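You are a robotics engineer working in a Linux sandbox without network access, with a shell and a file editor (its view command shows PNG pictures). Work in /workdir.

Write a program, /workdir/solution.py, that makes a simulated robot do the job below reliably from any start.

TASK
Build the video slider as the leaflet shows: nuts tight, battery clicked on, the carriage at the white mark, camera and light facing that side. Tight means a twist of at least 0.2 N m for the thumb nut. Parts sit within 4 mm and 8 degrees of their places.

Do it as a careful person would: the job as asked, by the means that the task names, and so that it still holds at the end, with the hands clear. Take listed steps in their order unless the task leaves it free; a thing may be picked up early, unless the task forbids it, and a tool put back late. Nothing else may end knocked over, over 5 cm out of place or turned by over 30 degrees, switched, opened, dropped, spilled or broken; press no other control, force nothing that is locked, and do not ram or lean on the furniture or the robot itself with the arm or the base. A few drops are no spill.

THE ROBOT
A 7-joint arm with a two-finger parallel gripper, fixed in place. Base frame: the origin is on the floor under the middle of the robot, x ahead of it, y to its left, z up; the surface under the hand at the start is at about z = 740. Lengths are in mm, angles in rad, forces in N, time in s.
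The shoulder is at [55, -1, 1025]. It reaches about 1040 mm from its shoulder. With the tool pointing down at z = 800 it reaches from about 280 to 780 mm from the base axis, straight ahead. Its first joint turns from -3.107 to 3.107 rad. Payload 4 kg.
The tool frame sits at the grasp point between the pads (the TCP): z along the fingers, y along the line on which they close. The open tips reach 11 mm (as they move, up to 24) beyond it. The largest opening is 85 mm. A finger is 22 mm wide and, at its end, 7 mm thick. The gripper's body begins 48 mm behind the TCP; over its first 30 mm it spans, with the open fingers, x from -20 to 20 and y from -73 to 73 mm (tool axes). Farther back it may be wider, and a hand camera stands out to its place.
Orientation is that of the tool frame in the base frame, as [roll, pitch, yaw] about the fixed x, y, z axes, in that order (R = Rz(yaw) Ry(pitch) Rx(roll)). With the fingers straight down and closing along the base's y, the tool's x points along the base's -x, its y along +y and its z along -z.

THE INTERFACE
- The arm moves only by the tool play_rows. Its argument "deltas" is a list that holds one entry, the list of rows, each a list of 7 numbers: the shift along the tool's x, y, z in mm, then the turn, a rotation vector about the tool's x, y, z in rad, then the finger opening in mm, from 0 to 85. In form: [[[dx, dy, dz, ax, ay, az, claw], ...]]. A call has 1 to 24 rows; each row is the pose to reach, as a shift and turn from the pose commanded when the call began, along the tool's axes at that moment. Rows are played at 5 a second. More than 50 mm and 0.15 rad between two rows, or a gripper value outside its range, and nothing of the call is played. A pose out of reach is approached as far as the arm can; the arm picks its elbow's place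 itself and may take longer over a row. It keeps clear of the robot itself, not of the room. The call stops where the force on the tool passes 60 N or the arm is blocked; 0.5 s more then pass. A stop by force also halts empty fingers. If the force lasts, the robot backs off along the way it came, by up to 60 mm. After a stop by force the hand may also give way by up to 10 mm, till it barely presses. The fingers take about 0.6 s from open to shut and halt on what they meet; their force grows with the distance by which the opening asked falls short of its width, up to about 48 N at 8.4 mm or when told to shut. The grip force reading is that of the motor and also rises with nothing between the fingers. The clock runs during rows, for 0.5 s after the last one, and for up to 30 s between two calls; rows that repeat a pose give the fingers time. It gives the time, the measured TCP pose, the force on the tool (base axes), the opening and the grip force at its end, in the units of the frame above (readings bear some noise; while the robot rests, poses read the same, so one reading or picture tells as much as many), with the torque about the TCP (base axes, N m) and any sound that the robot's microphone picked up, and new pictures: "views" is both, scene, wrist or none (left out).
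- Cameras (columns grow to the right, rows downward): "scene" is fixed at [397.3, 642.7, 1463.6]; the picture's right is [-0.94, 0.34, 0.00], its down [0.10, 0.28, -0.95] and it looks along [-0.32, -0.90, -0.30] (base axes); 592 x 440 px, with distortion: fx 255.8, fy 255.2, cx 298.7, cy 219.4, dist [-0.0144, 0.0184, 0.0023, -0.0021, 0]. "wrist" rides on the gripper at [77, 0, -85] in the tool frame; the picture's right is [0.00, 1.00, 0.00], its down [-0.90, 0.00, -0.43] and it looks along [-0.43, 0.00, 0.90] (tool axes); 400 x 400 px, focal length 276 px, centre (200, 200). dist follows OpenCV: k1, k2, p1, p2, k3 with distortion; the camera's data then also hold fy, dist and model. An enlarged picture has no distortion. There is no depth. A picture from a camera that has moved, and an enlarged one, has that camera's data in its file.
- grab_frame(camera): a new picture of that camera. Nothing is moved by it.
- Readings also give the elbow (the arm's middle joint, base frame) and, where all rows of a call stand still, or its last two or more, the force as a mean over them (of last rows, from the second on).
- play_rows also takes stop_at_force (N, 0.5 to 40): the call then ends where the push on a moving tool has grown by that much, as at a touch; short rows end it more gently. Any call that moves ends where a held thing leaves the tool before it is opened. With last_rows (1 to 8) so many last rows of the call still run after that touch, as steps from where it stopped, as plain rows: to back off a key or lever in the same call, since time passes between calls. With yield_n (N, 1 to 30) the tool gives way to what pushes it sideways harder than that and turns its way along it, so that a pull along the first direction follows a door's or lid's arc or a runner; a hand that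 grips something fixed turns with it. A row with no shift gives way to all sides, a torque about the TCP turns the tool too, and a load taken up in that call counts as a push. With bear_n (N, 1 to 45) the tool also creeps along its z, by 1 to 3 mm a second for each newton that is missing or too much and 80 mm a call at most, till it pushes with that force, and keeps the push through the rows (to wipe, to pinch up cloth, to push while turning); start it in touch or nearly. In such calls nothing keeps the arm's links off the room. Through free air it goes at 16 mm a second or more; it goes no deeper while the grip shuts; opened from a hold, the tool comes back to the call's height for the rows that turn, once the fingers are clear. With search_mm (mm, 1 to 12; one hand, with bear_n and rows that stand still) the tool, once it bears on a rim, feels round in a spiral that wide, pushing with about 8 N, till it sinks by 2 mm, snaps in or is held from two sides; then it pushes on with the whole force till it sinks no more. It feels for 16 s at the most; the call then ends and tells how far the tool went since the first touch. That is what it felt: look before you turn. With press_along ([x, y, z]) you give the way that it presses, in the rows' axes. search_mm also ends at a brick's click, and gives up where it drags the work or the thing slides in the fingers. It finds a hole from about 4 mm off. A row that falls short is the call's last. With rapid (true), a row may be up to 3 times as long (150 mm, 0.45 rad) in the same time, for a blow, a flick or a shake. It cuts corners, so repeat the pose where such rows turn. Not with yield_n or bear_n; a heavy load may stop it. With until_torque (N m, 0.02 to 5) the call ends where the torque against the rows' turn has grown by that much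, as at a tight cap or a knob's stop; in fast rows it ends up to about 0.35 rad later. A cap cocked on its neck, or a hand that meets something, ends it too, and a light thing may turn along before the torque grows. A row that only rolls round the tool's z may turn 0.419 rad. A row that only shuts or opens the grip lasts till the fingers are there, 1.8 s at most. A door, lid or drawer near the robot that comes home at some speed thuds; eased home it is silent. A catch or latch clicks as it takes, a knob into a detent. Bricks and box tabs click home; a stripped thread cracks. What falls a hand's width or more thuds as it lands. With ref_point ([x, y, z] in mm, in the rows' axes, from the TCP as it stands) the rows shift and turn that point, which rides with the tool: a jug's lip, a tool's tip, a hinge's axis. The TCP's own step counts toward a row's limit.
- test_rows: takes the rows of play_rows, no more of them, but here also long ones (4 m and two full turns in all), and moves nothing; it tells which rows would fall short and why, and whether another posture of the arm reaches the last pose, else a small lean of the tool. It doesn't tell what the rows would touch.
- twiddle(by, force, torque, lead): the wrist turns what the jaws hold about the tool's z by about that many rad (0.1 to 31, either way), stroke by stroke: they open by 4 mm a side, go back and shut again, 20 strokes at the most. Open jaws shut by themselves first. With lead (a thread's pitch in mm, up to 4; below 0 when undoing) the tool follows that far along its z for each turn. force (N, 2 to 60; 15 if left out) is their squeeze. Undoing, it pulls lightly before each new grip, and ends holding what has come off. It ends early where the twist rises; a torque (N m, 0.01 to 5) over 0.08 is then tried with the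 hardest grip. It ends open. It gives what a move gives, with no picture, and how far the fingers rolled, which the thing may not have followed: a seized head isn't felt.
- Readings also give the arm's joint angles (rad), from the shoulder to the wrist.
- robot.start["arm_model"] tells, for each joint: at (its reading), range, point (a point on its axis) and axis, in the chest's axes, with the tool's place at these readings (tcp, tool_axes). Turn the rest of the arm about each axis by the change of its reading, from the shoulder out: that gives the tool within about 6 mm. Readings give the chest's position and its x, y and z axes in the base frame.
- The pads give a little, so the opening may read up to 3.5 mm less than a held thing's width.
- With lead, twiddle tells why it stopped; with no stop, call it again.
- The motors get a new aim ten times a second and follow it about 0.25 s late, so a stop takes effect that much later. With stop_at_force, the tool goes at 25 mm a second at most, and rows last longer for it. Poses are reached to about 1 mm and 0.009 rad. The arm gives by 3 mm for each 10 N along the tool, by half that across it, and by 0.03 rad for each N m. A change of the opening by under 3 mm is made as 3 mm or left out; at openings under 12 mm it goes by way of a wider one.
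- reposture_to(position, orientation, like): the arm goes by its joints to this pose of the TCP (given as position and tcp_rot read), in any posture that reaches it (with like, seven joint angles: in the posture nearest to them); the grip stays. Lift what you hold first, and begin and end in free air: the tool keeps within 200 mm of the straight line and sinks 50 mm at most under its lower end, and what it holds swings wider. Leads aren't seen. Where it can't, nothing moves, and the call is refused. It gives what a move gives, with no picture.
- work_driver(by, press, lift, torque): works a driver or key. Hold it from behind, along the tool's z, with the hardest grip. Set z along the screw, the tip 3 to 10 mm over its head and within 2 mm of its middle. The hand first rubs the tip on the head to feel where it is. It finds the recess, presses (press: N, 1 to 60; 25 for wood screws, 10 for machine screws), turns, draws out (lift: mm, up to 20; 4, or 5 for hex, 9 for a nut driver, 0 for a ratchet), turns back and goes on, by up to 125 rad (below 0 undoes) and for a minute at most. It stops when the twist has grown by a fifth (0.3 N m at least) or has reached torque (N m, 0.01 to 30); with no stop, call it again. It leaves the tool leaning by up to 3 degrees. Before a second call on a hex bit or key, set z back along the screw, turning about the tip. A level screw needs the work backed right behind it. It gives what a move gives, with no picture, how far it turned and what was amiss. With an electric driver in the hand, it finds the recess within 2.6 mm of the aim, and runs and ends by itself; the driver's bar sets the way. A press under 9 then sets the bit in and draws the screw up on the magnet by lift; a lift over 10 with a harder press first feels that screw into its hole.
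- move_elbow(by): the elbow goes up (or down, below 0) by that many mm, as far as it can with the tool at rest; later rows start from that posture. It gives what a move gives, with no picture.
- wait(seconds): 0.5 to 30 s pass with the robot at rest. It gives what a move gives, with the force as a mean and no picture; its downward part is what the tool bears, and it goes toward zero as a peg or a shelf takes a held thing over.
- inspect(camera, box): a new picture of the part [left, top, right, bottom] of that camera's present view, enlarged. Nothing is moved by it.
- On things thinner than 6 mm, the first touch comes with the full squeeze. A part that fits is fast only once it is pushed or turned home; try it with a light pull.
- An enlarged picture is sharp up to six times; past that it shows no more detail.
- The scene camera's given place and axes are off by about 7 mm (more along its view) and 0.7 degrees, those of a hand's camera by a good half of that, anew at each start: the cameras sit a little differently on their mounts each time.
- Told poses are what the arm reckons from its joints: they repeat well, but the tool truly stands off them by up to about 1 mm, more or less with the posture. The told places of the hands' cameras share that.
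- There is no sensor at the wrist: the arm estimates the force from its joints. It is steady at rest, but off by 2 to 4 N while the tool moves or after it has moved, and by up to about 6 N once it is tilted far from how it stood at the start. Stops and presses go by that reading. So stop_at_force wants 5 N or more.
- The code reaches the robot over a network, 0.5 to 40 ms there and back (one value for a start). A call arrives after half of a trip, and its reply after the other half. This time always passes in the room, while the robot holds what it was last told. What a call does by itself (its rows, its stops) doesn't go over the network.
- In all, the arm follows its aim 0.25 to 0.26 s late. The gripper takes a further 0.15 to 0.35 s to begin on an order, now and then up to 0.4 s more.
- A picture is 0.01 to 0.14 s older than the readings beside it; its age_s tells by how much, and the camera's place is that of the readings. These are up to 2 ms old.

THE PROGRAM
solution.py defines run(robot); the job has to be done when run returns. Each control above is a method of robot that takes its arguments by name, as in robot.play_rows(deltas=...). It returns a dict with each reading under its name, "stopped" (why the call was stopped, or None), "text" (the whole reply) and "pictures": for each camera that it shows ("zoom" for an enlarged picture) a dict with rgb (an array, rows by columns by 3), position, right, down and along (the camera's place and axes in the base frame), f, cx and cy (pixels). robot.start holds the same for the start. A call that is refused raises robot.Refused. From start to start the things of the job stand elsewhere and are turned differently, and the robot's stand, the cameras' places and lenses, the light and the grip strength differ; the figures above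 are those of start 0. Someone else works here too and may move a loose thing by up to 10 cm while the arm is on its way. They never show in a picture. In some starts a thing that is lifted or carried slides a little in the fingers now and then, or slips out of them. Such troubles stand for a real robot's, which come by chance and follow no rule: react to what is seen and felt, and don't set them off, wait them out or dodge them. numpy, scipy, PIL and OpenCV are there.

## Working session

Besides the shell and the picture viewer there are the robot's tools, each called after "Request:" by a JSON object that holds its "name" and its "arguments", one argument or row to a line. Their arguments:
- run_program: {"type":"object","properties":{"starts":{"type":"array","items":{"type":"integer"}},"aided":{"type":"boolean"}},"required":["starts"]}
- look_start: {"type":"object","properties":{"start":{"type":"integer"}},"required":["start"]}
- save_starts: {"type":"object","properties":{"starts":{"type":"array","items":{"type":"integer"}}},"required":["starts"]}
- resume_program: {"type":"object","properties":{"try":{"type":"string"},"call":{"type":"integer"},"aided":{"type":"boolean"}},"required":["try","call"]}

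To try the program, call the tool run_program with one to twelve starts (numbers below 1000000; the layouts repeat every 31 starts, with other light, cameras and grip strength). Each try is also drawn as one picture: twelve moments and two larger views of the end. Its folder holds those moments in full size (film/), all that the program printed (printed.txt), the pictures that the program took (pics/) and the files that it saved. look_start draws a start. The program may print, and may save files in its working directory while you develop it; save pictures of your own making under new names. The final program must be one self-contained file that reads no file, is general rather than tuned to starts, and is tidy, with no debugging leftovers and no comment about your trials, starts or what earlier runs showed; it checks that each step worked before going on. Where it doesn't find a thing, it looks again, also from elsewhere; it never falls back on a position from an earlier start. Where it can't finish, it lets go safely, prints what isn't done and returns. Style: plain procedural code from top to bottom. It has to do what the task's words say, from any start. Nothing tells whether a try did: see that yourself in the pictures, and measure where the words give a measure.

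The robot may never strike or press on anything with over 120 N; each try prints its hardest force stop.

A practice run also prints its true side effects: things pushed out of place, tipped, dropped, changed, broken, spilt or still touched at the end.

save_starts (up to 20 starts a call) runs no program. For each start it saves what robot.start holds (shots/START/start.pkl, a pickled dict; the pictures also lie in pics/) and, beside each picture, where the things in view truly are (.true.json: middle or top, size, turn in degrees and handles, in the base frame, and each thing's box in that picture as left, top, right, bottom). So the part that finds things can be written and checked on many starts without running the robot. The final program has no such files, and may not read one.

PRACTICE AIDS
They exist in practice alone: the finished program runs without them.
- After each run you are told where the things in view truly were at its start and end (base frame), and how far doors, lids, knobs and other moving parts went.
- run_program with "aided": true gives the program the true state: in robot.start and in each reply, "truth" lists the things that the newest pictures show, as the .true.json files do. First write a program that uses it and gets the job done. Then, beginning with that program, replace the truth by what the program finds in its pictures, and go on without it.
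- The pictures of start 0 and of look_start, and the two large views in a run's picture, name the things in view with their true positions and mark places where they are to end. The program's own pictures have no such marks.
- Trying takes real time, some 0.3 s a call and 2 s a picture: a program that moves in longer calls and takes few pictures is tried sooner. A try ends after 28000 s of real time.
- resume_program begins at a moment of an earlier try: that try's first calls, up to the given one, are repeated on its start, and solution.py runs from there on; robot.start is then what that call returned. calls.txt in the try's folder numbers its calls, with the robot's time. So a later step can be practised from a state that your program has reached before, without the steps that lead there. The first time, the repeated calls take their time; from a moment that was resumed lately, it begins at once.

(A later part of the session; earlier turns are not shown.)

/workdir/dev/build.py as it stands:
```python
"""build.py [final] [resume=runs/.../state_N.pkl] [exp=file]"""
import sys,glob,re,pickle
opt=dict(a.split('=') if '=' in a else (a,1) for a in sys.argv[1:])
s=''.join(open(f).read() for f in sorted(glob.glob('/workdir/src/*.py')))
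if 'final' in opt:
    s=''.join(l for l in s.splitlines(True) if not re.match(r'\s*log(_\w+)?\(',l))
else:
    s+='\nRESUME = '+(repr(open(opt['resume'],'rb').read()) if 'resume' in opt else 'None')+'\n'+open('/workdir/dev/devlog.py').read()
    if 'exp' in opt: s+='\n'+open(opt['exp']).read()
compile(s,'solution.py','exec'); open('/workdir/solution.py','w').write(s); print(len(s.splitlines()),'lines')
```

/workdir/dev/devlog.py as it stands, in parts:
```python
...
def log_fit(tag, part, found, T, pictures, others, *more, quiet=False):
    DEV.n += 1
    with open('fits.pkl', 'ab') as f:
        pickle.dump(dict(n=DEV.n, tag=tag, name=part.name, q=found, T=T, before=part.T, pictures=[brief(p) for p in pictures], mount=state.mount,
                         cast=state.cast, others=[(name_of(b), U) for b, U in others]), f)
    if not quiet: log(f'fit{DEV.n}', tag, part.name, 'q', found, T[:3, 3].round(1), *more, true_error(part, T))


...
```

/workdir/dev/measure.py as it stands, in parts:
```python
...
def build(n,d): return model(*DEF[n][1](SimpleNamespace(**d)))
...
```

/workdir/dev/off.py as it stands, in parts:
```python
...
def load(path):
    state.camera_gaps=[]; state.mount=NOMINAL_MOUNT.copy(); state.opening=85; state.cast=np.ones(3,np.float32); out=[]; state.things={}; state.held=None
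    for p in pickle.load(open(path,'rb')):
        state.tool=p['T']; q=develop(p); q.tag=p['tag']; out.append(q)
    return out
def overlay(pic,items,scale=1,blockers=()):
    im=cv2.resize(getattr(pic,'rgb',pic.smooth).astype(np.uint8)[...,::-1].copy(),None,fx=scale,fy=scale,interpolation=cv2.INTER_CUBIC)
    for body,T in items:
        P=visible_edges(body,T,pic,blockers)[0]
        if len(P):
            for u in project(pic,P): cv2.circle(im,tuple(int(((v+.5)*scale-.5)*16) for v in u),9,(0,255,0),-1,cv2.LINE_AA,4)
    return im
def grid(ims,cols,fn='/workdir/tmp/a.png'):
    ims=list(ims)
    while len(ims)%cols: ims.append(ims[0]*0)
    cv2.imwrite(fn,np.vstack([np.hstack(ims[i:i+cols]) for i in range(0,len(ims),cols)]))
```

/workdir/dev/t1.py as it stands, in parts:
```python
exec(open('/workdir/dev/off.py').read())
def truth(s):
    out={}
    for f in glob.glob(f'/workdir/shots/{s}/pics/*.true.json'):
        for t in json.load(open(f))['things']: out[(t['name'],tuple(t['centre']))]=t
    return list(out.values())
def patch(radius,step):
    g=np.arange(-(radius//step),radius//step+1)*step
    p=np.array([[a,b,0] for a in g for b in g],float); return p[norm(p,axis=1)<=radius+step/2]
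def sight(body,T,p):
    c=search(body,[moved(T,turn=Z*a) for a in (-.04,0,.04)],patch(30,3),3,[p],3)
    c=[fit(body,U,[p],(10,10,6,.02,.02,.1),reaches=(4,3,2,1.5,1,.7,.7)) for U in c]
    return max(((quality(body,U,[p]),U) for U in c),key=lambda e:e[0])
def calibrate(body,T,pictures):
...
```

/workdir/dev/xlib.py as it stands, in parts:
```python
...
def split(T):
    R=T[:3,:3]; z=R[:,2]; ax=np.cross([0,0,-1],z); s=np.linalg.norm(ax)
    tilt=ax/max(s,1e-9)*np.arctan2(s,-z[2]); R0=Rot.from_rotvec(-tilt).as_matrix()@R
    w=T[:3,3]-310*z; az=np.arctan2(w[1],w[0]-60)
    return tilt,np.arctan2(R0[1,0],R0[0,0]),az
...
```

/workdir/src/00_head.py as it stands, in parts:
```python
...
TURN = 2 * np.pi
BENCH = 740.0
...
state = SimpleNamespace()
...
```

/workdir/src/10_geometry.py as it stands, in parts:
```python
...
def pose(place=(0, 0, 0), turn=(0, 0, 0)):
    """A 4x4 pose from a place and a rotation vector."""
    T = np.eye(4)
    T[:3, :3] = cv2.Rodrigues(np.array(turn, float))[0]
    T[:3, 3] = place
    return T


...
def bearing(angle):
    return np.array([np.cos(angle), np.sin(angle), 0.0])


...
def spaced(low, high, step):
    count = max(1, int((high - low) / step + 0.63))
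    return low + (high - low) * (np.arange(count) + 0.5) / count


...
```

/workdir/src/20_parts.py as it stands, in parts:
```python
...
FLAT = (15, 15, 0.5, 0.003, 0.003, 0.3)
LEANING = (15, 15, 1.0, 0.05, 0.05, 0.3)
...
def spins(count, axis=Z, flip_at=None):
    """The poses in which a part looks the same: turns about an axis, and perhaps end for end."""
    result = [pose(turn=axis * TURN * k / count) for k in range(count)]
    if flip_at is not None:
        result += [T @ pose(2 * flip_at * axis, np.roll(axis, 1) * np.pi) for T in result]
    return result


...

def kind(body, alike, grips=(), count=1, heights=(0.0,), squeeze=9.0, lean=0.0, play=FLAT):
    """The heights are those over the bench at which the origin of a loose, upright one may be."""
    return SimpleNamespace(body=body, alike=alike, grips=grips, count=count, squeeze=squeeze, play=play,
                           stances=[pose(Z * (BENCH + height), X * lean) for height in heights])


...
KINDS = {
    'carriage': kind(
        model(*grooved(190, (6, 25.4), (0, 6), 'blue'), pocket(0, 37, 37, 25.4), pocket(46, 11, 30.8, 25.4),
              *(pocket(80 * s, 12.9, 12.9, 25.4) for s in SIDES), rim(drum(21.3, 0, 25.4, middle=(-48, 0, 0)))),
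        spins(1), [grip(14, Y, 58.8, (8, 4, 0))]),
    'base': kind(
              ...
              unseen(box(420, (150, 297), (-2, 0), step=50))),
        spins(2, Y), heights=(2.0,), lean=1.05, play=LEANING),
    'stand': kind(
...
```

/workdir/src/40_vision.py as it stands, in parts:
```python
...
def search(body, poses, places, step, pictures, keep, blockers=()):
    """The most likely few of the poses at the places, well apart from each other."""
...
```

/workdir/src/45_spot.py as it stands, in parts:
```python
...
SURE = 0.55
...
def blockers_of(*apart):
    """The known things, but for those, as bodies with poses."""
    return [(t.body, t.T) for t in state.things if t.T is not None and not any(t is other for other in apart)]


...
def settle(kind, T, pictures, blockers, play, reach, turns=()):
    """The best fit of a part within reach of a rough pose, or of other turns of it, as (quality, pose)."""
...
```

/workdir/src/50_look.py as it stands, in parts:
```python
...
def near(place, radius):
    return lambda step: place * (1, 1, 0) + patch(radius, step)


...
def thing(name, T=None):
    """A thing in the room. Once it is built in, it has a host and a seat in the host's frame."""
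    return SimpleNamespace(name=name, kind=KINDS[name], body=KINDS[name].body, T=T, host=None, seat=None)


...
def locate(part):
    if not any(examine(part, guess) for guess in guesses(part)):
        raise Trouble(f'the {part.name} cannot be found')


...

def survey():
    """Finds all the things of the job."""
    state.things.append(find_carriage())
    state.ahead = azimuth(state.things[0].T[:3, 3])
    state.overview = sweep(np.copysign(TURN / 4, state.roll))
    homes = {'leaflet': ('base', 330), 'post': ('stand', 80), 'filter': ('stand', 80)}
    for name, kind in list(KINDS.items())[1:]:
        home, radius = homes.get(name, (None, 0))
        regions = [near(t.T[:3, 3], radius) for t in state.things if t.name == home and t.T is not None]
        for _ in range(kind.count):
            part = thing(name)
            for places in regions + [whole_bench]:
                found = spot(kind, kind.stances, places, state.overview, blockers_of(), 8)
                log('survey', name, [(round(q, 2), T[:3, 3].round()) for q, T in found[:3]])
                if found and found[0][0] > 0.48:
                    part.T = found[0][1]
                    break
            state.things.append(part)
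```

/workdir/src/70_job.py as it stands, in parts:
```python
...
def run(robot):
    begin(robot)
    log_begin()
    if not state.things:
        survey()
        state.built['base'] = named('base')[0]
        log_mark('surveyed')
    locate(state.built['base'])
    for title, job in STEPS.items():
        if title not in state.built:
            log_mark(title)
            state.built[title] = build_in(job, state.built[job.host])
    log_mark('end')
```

Request:
{"name": "run_program", "arguments": {
  "starts": [0],
  "aided": true
}}

```text
start 0: the program ran to its end; ended at 124 s after 85 calls; force stops 0; side effects: none; picture: runs/008_start0/film.png
truly, at the start (base frame, mm): slider base middle [486.0, -421.0, 770.0], turned -137.0 degrees; rod saddle middle [578.0, -96.0, 750.0], turned -48.0 degrees; slider rod middle [291.0, -274.0, 759.0], turned -135.0 degrees; rod clamp middle [513.0, -232.0, 748.0], turned -38.0 degrees; rod saddle middle [488.0, -115.0, 750.0], turned 146.0 degrees; slider rod middle [324.0, -308.0, 759.0], turned -135.0 degrees; rod clamp middle [621.0, -131.0, 748.0], turned 147.0 degrees; carriage middle [415.0, -349.0, 753.0], turned -140.0 degrees; bubble level middle [598.0, -416.0, 748.0], turned 23.0 degrees; camera riser middle [719.0, -299.0, 756.0], turned -44.0 degrees; mini camera middle [294.0, -661.0, 764.0], turned -38.0 degrees; accessory post middle [150.0, -516.0, 780.0], turned -115.0 degrees; accessory post middle [123.0, -575.0, 780.0], turned -115.0 degrees; memory drive middle [402.0, -637.0, 766.0], turned 178.0 degrees; microphone middle [558.0, -503.0, 770.0], turned 178.0 degrees; windscreen middle [377.0, -769.0, 761.0], turned -9.0 degrees
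truly, at the end (base frame, mm): slider base middle [486.0, -421.0, 770.0], turned -137.0 degrees; rod saddle middle [578.0, -96.0, 750.0], turned -48.0 degrees; slider rod middle [291.0, -274.0, 759.0], turned -135.0 degrees; rod clamp middle [513.0, -232.0, 748.0], turned -38.0 degrees; rod saddle middle [488.0, -115.0, 750.0], turned 146.0 degrees; slider rod middle [324.0, -308.0, 759.0], turned -135.0 degrees; rod clamp middle [621.0, -131.0, 748.0], turned 147.0 degrees; carriage middle [415.0, -349.0, 753.0], turned -140.0 degrees; bubble level middle [598.0, -416.0, 748.0], turned 23.0 degrees; camera riser middle [719.0, -299.0, 756.0], turned -44.0 degrees; mini camera middle [294.0, -661.0, 764.0], turned -38.0 degrees; accessory post middle [150.0, -516.0, 780.0], turned -115.0 degrees; accessory post middle [123.0, -575.0, 780.0], turned -115.0 degrees; memory drive middle [402.0, -637.0, 766.0], turned 178.0 degrees; microphone middle [558.0, -503.0, 770.0], turned 178.0 degrees; windscreen middle [377.0, -769.0, 761.0], turned -9.0 degrees
CRASH se_views
    travel(viewpoint(region, unit(Z + 0.4 * s * across), span, [part]))
           ~~~~~~~~~^^^^^^^^^^^^^^^^^^^^^^^^^^^^^^^^^^^^^^^^^^^^^^^^^^
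  File "solution.py", line 990, in viewpoint
    raise Trouble('there is no place to look from')
<run_path>.Trouble: there is no place to look from
```

```bash
cd /workdir && cat runs/008_start0/log.txt | cut -c1-220; sed -n '10,24p' tmp/ps.txt; head -5 runs/008_start0/calls.txt | cut -c1-200; tail -3 runs/008_start0/calls.txt | cut -c1-200; ls runs/008_start0; wc -l src/*
```

```text
#2 2s fit1 first carriage q 0.36 [361.2 -392.5 739.8] [-53.76 -43.47 -0.48]
#4 6s fit2 first carriage q 0.82 [413.9 -349.1 741.1] [-1.15 -0.06 0.76]
#6 9s fit3 calibrate carriage q 0.96 [413.7 -348.6 743.9] [-1.38 0.31 3.56]
#8 14s fit4 calibrate carriage q 0.96 [412.5 -349.2 743.6] [-2.52 -0.12 3.27]
#10 18s fit5 calibrate carriage q 0.91 [416.1 -351.6 742.2] [0.73 -2.7 1.9]
#12 24s fit6 calibrate carriage q 0.95 [415.2 -349 745] [0.05 0.04 4.72]
#14 29s fit7 calibrate carriage q 0.94 [418.5 -348.5 743.6] [3.42 0.46 3.34]
#16 33s fit8 calibrate carriage q 0.97 [415.9 -346.2 744.3] [0.98 2.74 3.98]
#16 33s mount [-1.81 -1.64 4.41] [-6.82 3.63 3.68] cast [1.01 0.97 1.02]
#77 78s survey base ((0.81 [486 -421 740]))
#77 78s survey leaflet ((0.90 [320 -181 735]))
#77 78s survey stand ((0.82 [108 -535 740]))
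#77 78s survey rod ((0.53 [654 -483 748]) (0.52 [628 -513 747]) (0.46 [639 -485 759]))
#77 78s survey rod ((0.40 [954 107 748]) (0.40 [948 112 759]) (0.39 [451 -387 748]))
#77 78s survey windscreen ((0.96 [376 -769 740]))
#77 78s survey riser ((0.79 [718 -299 740]))
#77 78s survey drive ((0.87 [402 -637 740]))
#77 78s survey battery ((0.78 [255 -458 741]))
#77 78s survey level ((0.91 [598 -416 740]))
#77 78s survey clamp ((0.90 [620 -131 740]))
#77 78s survey clamp ((0.53 [-112 -801 740]) (0.49 [-99 -815 740]) (0.41 [-124 -811 740]))
#77 78s survey camera ((0.64 [298 -657 740]) (0.49 [-28 -864 740]) (0.35 [-70 -904 740]))
#77 78s survey light ((0.79 [257 -563 740]))
#77 78s survey saddle ((0.72 [577 -96 740]) (0.30 [-2 -975 740]) (0.29 [-154 -734 740]))
#77 78s survey saddle ((0.30 [-2 -975 740]) (0.29 [-154 -734 740]) (0.26 [28 -929 740]))
#77 78s survey microphone ((0.67 [557 -503 740]) (0.22 [964 378 740]) (0.21 [925 350 740]))
#77 78s survey nut ((0.37 [627 -212 740]) (0.35 [876 -546 740]) (0.22 [-143 -744 740]))
#77 78s survey nut ((0.37 [627 -212 740]) (0.35 [876 -546 740]) (0.22 [-143 -744 740]))
#77 78s survey post ((0.69 [151 -514 745]) (0.63 [122 -575 745]) (0.60 [122 -574 743]))
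#77 78s survey post ((0.61 [122 -575 745]) (0.60 [122 -574 743]) (0.51 [151 -515 745]))
#77 78s survey filter ((0.76 [67 -548 747]))
#77 78s ===== surveyed real 111 cpu 47
#85 124s fit9 examine base q 0.83 [485.6 -421 739.7] (0.83) [-0.52 0.02 -0.04]
#85 124s ===== right saddle real 139 cpu 49
#85 124s CRASH Traceback (most recent call last):
  File "solution.py", line 1554, in run
    (experiment if 'experiment' in globals() else plain_run)(robot)
    ~~~~~~~~~~~~~~~~~~~~~~~~~~~~~~~~~~~~~~~~~~~~~~~~~~~~~~~~^^^^^^^
  File "solution.py", line 1434, in run
    state.built[title] = build_in(job, state.built[job.host])
                         ~~~~~~~~^^^^^^^^^^^^^^^^^^^^^^^^^^^^
  File "solution.py", line 1402, in build_in
    locate(part)
    ~~~~~~^^^^^^
  File "solution.py", line 1100, in locate
    if not any(examine(part, guess) for guess in guesses(part)):
           ~~~^^^^^^^^^^^^^^^^^^^^^^^^^^^^^^^^^^^^^^^^^^^^^^^^^
  File "solution.py", line 1100, in <genexpr>
    if not any(examine(part, guess) for guess in guesses(part)):
               ~~~~~~~^^^^^^^^^^^^^
  File "solution.py", line 1066, in examine
    pictures = close_views(part, guess)
  File "solution.py", line 1006, in close_views
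    travel(viewpoint(region, unit(Z + 0.4 * s * across), span, [part]))
           ~~~~~~~~~^^^^^^^^^^^^^^^^^^^^^^^^^^^^^^^^^^^^^^^^^^^^^^^^^^
  File "solution.py", line 990, in viewpoint
    raise Trouble('there is no place to look from')
<run_path>.Trouble: there is no place to look from

USER       PID %CPU %MEM    VSZ   RSS TTY      STAT START   TIME COMMAND
USER       PID %CPU %MEM    VSZ   RSS TTY      STAT START   TIME COMMAND
USER       PID %CPU %MEM    VSZ   RSS TTY      STAT START   TIME COMMAND
USER       PID %CPU %MEM    VSZ   RSS TTY      STAT START   TIME COMMAND
USER       PID %CPU %MEM    VSZ   RSS TTY      STAT START   TIME COMMAND
1 2.3 s play_rows
2 2.3 s grab_frame
3 5.9 s play_rows
4 5.9 s grab_frame
5 9.0 s play_rows
83 121.6 s inspect
84 124.1 s play_rows
85 124.1 s inspect
calls.txt
film
film.png
fits.pkl
log.txt
pics
printed.txt
solution.py
state_77.pkl
state_85.pkl
   29 src/00_head.py
  189 src/10_geometry.py
  134 src/20_parts.py
  165 src/30_arm.py
  322 src/40_vision.py
   94 src/45_spot.py
  245 src/50_look.py
  198 src/60_handle.py
   59 src/70_job.py
 1435 total
```

```bash
cd /workdir
python3 - <<'E'
s=open('/workdir/src/20_parts.py').read()
s=s.replace("squeeze=9.0, lean=0.0, play=FLAT","squeeze=9.0, play=FLAT").replace("pose(Z * (BENCH + height), X * lean)","pose(Z * (BENCH + height))")
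s=s.replace("spins(2, Y), heights=(2.0,), lean=1.05, play=LEANING),","spins(1), count=0),")
open('/workdir/src/20_parts.py','w').write(s)
s=open('/workdir/src/50_look.py').read()
s=s.replace('''def survey():''','''def find_leaflet(base):
    """The leaflet leans behind the base and faces the robot. The hand has to keep clear of it."""
    kind = KINDS['leaflet']
    turns = [pose(Z * (BENCH + 2), Z * (state.ahead - TURN / 4 + a)) @ pose(turn=1.05 * X) for a in spaced(-1, 1, 0.05)]
    places = near(base.T[:3, 3] + 120 * bearing(state.ahead), 160)(9)
    found = [settle(kind, T, state.overview, blockers_of(), LEANING, 12)
             for T in search(kind.body, turns, places, 9, state.overview, 4)]
    log('leaflet', [(round(q, 2), T[:3, 3].round()) for q, T in found])
    return [thing('leaflet', T) for q, T in sorted(found, key=first)[-1:] if q > SURE]


def survey():''')
s=s.replace("""    homes = {'leaflet': ('base', 330), 'post': ('stand', 80), 'filter': ('stand', 80)}
""","")
s=s.replace("""        home, radius = homes.get(name, (None, 0))
        regions = [near(t.T[:3, 3], radius) for t in state.things if t.name == home and t.T is not None]
""","""        stands = [t for t in state.things if t.name == 'stand' and t.T is not None and name in ('post', 'filter')]
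        regions = [near(t.T[:3, 3], 80) for t in stands]
""")
s=s.replace("""            state.things.append(part)
""","""            state.things.append(part)
            if name == 'base':
                locate(part)
                state.things += find_leaflet(part)
""")
s=s.replace("""    for name, kind in list(KINDS""","""    log_fit('overview', state.things[0], 0, state.things[0].T, state.overview, ())
    for name, kind in list(KINDS""")
open('/workdir/src/50_look.py','w').write(s)
s=open('/workdir/src/70_job.py').read()
s=s.replace("    locate(state.built['base'])\n","")
open('/workdir/src/70_job.py','w').write(s)
s=open('/workdir/dev/off.py').read()
s+='''
def folder(a):
    a=a.split(':'); return glob.glob(f'/workdir/runs/{int(a[0]):03d}_'+('start'+a[1] if a[1:] else '*'))[0]
def records(run):
    out={}
    with open(run+'/fits.pkl','rb') as f:
        while True:
            try: r=pickle.load(f)
            except EOFError: return out
            out[r['n']]=r
def revive(run,r,offset=None):
    """pictures, blockers of a record"""
    state.mount=r['mount']; state.cast=r['cast']; pics=[]
    for m in r['pictures']:
        p=SimpleNamespace(**m,cache={}); f=[f for f in glob.glob(f"{run}/pics/{m['call']:03d}_*.png") if 'scene' not in f][0]
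        p.rgb=cv2.imread(f)[...,::-1]; p.smooth=cv2.GaussianBlur(p.rgb.astype(np.float32),(0,0),.8); pics.append(p)
    return pics,[(KINDS[n].body,U) for n,U in r['others']]
log=lambda *a:print(*a)
for _n in 'log_fit log_hold log_plan log_miss log_stop'.split(): globals()[_n]=lambda *a,**k:None
'''
open('/workdir/dev/off.py','w').write(s)
open('/workdir/dev/show.py','w').write('''exec(open('/workdir/dev/off.py').read())
# show.py RUN:START n1,n2-n3 [cols] [scale] [raw]
run=folder(sys.argv[1]); R=records(run); ims=[]; sc=float(sys.argv[4]) if sys.argv[4:] else 1
for a in sys.argv[2].split(','):
    a=a.split('-')
    for n in range(int(a[0]),int(a[-1])+1):
        if n not in R or R[n]['tag']=='overview': continue
        r=R[n]; pics,others=revive(run,r)
        for p in pics:
            im=overlay(p,[] if sys.argv[5:] else [(KINDS[r['name']].body,r['T'])],sc,others)
            cv2.putText(im,f"{n} {r['tag']} {r['name']} {r['q']:.2f}",(2,12),0,.45,(0,255,255),1); ims.append(im)
grid(ims,int(sys.argv[3]) if sys.argv[3:] else 4)
''')
E
python3 dev/build.py
```

```text
1570 lines
```

Request:
{"name": "run_program", "arguments": {
  "starts": [0],
  "aided": true
}}

```text
start 0: the program ran to its end; ended at 369 s after 206 calls; force stops 0; side effects: none; picture: runs/009_start0/film.png
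truly, at the start (base frame, mm): slider base middle [486.0, -421.0, 770.0], turned -137.0 degrees; rod saddle middle [578.0, -96.0, 750.0], turned -48.0 degrees; slider rod middle [291.0, -274.0, 759.0], turned -135.0 degrees; rod clamp middle [513.0, -232.0, 748.0], turned -38.0 degrees; rod saddle middle [488.0, -115.0, 750.0], turned 146.0 degrees; slider rod middle [324.0, -308.0, 759.0], turned -135.0 degrees; rod clamp middle [621.0, -131.0, 748.0], turned 147.0 degrees; carriage middle [415.0, -349.0, 753.0], turned -140.0 degrees; bubble level middle [598.0, -416.0, 748.0], turned 23.0 degrees; camera riser middle [719.0, -299.0, 756.0], turned -44.0 degrees; mini camera middle [294.0, -661.0, 764.0], turned -38.0 degrees; accessory post middle [150.0, -516.0, 780.0], turned -115.0 degrees; accessory post middle [123.0, -575.0, 780.0], turned -115.0 degrees; memory drive middle [402.0, -637.0, 766.0], turned 178.0 degrees; microphone middle [558.0, -503.0, 770.0], turned 178.0 degrees; windscreen middle [377.0, -769.0, 761.0], turned -9.0 degrees
truly, at the end (base frame, mm): slider base middle [486.0, -421.0, 770.0], turned -137.0 degrees; rod saddle middle [602.0, -313.0, 762.0], turned -137.0 degrees; slider rod middle [498.0, -435.0, 772.0], turned -137.0 degrees; rod clamp middle [371.0, -530.0, 781.0], turned -137.0 degrees; rod saddle middle [370.0, -530.0, 762.0], turned -137.0 degrees; slider rod middle [473.0, -408.0, 772.0], turned -137.0 degrees; rod clamp middle [602.0, -312.0, 781.0], turned -137.0 degrees; carriage middle [415.0, -349.0, 753.0], turned -140.0 degrees; camera riser middle [719.0, -299.0, 756.0], turned -44.0 degrees; mini camera middle [294.0, -661.0, 764.0], turned -38.0 degrees; accessory post middle [150.0, -516.0, 780.0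], turned -115.0 degrees; accessory post middle [123.0, -575.0, 780.0], turned -115.0 degrees; memory drive middle [402.0, -637.0, 766.0], turned 178.0 degrees; microphone middle [558.0, -503.0, 770.0], turned 178.0 degrees; windscreen middle [377.0, -769.0, 761.0], turned -9.0 degrees; cube light middle [260.0, -562.0, 762.0], turned 127.0 degrees
```

```bash
cd /workdir && tail -n +10 runs/009_start0/log.txt | cut -c1-220 | head -150
```

```text
#77 78s fit9 overview carriage q 0 [415.3 -348.8 739.8] [0.29 0.18 -0.52]
#77 78s survey base ((0.84 [486 -421 740]))
#86 100s fit10 examine base q 0.74 [485.7 -420.8 739.6] (0.74) [-0.32 0.19 -0.15]
#86 100s leaflet ((0.99 [624 -507 743]) (0.59 [554 -589 741]) (0.38 [558 -409 742]) (0.38 [509 -457 740]))
#86 100s survey stand ((0.85 [109 -535 740]))
#86 100s survey rod ((0.71 [289 -282 747]) (0.65 [327 -312 760]) (0.58 [296 -277 759]))
#86 100s survey rod ((0.65 [327 -312 760]) (0.59 [296 -278 759]) (0.57 [325 -313 747]))
#86 100s survey windscreen ((0.97 [377 -768 740]))
#86 100s survey riser ((0.82 [719 -298 740]))
#86 100s survey drive ((0.92 [402 -637 740]))
#86 100s survey battery ((0.95 [256 -457 740]))
#86 100s survey level ((0.93 [598 -416 740]))
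#86 100s survey clamp ((0.84 [513 -231 740]))
#86 100s survey clamp ((0.87 [621 -130 740]))
#86 100s survey camera ((0.62 [298 -656 740]) (0.46 [-27 -865 740]) (0.33 [261 -560 740]))
#86 100s survey light ((0.68 [257 -563 740]) (0.41 [-157 -748 740]) (0.36 [42 -920 740]))
#86 100s survey saddle ((0.79 [488 -115 740]) (0.75 [577 -96 740]))
#86 100s survey saddle ((0.75 [577 -96 740]) (0.34 [407 -199 740]) (0.30 [-154 -735 740]))
#86 100s survey microphone ((0.69 [557 -503 740]) (0.23 [965 381 740]) (0.22 [924 353 740]))
#86 100s survey nut ((0.88 [546 -172 740]))
#86 100s survey nut ((0.87 [627 -212 740]))
#86 100s survey post ((0.74 [151 -515 745]) (0.70 [151 -515 743]) (0.65 [123 -575 745]))
#86 100s survey post ((0.65 [123 -575 745]) (0.65 [123 -575 743]) (0.38 [150 -515 740]))
#86 100s survey filter ((0.78 [68 -549 748]))
#86 100s ===== surveyed real 136 cpu 50
#86 100s ===== right saddle real 136 cpu 50
#91 140s fit11 examine saddle q 0.90 [488.1 -114.6 740.2] (0.90) [0.07 0.43 -0.04]
#91 140s plan saddle cost 0.30 width 58.80 spare 15 tcp [-0 0 22.96] tilt 0.00 0.01 roll -0.34 1.80 stretch 446 618
#94 148s fit12 refit saddle q 0.89 [487.9 -114.6 740.2] 1.00 [0.13 0.16 -0.03] [-0.13 0.37 -0.07]
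#96 151s grip saddle opening 58.80 width 58.80
#97 151s fit13 hold 0.83 [-0.02 0.02 -0.04] [0 4 -0] | loose 0.84 [0.05 0.02 -0.18] [1 21 -1]
#101 162s fit14 hold 0.95 [0.12 0.02 -0.01] [1 -1 -1] | loose 0.94 [0.26 0.02 -0.17] [2 -2 -2]
#101 162s fit15 host base q 0.82 [485.3 -421.5 739.5] 0.22 [-0.49 -0.62 -0.12] [-0.73 -0.5 -0.25]
#102 164s above [-0.22 0.18 51.04] [-2 2 2] F (0.30 -4.40 -0.70) op 58.80 
#103 167s landed [-0.51 0.84 0.75] [7 2 2] F (-0.60 -2.80 -1.10) op 58.80 stopped in row 13: the force on the tool changed by as much 
#105 170s ===== left saddle real 197 cpu 51
#109 179s fit16 examine saddle q 0.90 [577.4 -96 740] (0.90) [-0.58 0 -0.22]
#109 179s plan saddle cost 0.30 width 58.80 spare 15 tcp [-0 0 22.96] tilt 0.00 0.01 roll -0.66 -1.86 stretch 529 630
#113 189s fit17 refit saddle q 0.85 [577 -95.3 740] 1.00 [-0.82 0.18 0] [-0.99 0.74 -0.21]
#115 192s grip saddle opening 59.10 width 58.80
#116 192s fit18 hold 0.76 [0.02 0.04 0.02] [1 2 -1] | loose 0.75 [0.1 0.05 -0.08] [1 18 -2]
#120 200s fit19 hold 0.93 [0.07 0 0.03] [1 3 -2] | loose 0.92 [0.28 -0.02 -0.26] [2 18 -3]
#120 200s fit20 host base q 0.85 [485.8 -420.2 739.2] 0.22 [0.6 1.16 -0.23] [-0.21 0.75 -0.51]
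#121 201s above [-0.36 0.54 50.99] [1 2 -4] F (2.20 -1.70 -1.50) op 58.80 
#122 205s landed [-0.33 0.28 3.09] [1 2 -4] F (2.20 -2.10 1.70) op 58.80 stopped in row 12: the force on the tool changed by as much 
#124 208s ===== back rod real 240 cpu 51
#132 224s fit21 examine rod q 0.84 [291 -273.3 759.4] (0.56 0.84) [-0.05 0.67 0.36]
#132 224s plan rod cost 0.00 width 15 spare 15 tcp [-0 0 18.47] tilt 0.00 0.01 roll 1.65 1.53 stretch 363 623
#136 236s fit22 refit rod q 0.66 [291 -273.3 759.4] 0.28 [0 0 -0] [-0.04 0.66 0.35]
#138 239s grip rod opening 14.80 width 15
#139 239s fit23 hold 0.75 [-0 0.06 0.02] [-0 -1 2] | loose 0.81 [-0.07 0.1 1.82] [-0 -24 3]
#142 245s fit24 hold 0.92 [0 -0.01 -0.04] [-0 0 0] | loose 0.96 [0.05 -0.07 -1.4] [-0 -8 1]
#142 245s fit25 host base q 0.81 [485.6 -421 739.3] 0.22 [-0.2 -0.76 0.04] [-0.41 -0.02 -0.47]
#143 247s above [0.14 -0.05 15.38] [-1 2 -0] F (0.00 -2.00 -1.20) op 14.80 
#144 248s landed [0.01 0.87 0.89] [-1 1 -0] F (0.50 -3.90 4.50) op 14.80 
#146 252s ===== front rod real 280 cpu 53
#154 267s fit26 examine rod q 0.74 [324.8 -307.3 759.2] (0.58 0.74) [0.76 0.66 0.21]
#154 267s plan rod cost 0.29 width 15 spare 15 tcp [0 0 -18.47] tilt 0.00 0.01 roll -1.51 -1.61 stretch 411 587
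#159 281s fit27 refit rod q 0.81 [324.8 -307.3 759.2] 0.28 [-0 0.01 -0] [0.75 0.67 0.21]
#161 285s grip rod opening 14.80 width 15
#162 285s fit28 hold 0.89 [-0 -0.03 -0] [-0 -1 -1] | loose 0.89 [0 -0.03 -0.19] [-0 -12 -0]
#165 290s fit29 hold 0.95 [-0 0.03 -0.03] [0 0 0] | loose 0.92 [0.01 0.07 -1.44] [0 -3 -0]
#165 290s fit30 host base q 0.96 [486 -420.4 739.3] 0.21 [0.37 0.61 0.03] [-0.01 0.61 -0.45]
#166 292s above [0.3 -0.04 -15.85] [1 -1 2] F (1.20 -2.00 -1.20) op 14.80 
#167 293s landed [0.29 -0.19 -0.55] [-6 2 1] F (1.10 -0.70 0.90) op 14.80 stopped in row 6: the force on the tool changed by as much a
#169 297s ===== right clamp real 321 cpu 54
#174 308s fit31 examine clamp q 0.99 [513 -231.6 740.7] (0.99) [0.04 0.38 0.46]
#174 308s plan clamp cost 0.74 width 58.80 spare 15 tcp [-0 0 22.46] tilt 0.00 0.01 roll -0.19 -1.35 stretch 511 621
#177 315s fit32 refit clamp q 0.96 [512.9 -231.6 740.5] 1.00 [0.11 0.05 -0.2] [-0.08 0.4 0.26]
#179 318s grip clamp opening 58.80 width 58.80
#180 318s fit33 hold 0.89 [-0.15 -0.07 0.03] [-0 -1 0] | loose 0.95 [-0.8 -0.06 0.7] [-0 1 1]
#184 327s fit34 hold 0.91 [-0.18 0 0.08] [-0 5 0] | loose 0.92 [-0.78 0.04 0.75] [-0 7 0]
#184 327s fit35 host base q 0.83 [487 -420 739.3] 0.34 [0.74 0.56 -0.09] [0.96 0.95 -0.45]
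#185 328s above [0.58 0.22 29.88] [-2 8 -5] F (0.90 -2.30 -1.10) op 58.80 
#186 331s landed [-0.19 -0.52 0.79] [-3 3 -5] F (2.30 -3.30 1.60) op 58.80 stopped in row 9: the force on the tool changed by as much a
#188 334s ===== left clamp real 364 cpu 55
#192 344s fit36 examine clamp q 0.88 [620.6 -130.4 740.3] (0.88) [-0.43 0.62 0.02]
#192 344s plan clamp cost 0.29 width 58.80 spare 15 tcp [-0 0 22.46] tilt 0.00 0.00 roll -0.35 1.28 stretch 577 632
#195 350s fit37 refit clamp q 0.95 [620.3 -130.3 740.2] 1.00 [0.24 0.04 -0.09] [-0.66 0.72 -0.06]
#197 353s grip clamp opening 58.80 width 58.80
#198 353s fit38 hold 0.98 [0.09 -0.02 0.11] [-0 1 1] | loose 0.98 [-0.06 -0.04 0.25] [-0 7 0]
#202 361s fit39 hold 0.86 [-0.12 0.03 0.05] [-0 7 0] | loose 0.86 [-0.35 0.06 0.28] [1 16 -1]
#202 361s fit40 host base q 0.79 [485.1 -421.1 739.1] 0.29 [-1.88 -1.12 -0.19] [-0.99 -0.08 -0.67]
#203 363s above [0.12 0.39 29.93] [-1 -2 -4] F (0.30 -2.70 -1.00) op 58.80 
#204 365s landed [-0.16 0.79 0.33] [5 -0 -3] F (1.00 -1.60 2.70) op 58.80 
#206 369s ===== end real 407 cpu 56
```

```bash
cd /workdir && ls && wc -l src/*.py dev/*.py
```

```text
dev
pics
runs
shots
solution.py
src
start0
tmp
    29 src/00_head.py
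   189 src/10_geometry.py
   134 src/20_parts.py
   165 src/30_arm.py
   322 src/40_vision.py
    94 src/45_spot.py
   259 src/50_look.py
   198 src/60_handle.py
    58 src/70_job.py
    10 dev/build.py
   120 dev/devlog.py
   166 dev/geometry0.py
   116 dev/measure.py
    13 dev/measure2.py
    13 dev/mont.py
    40 dev/off.py
    12 dev/show.py
    46 dev/t1.py
    33 dev/t2.py
    22 dev/t3.py
    10 dev/tags.py
    75 dev/xlib.py
  2124 total
```

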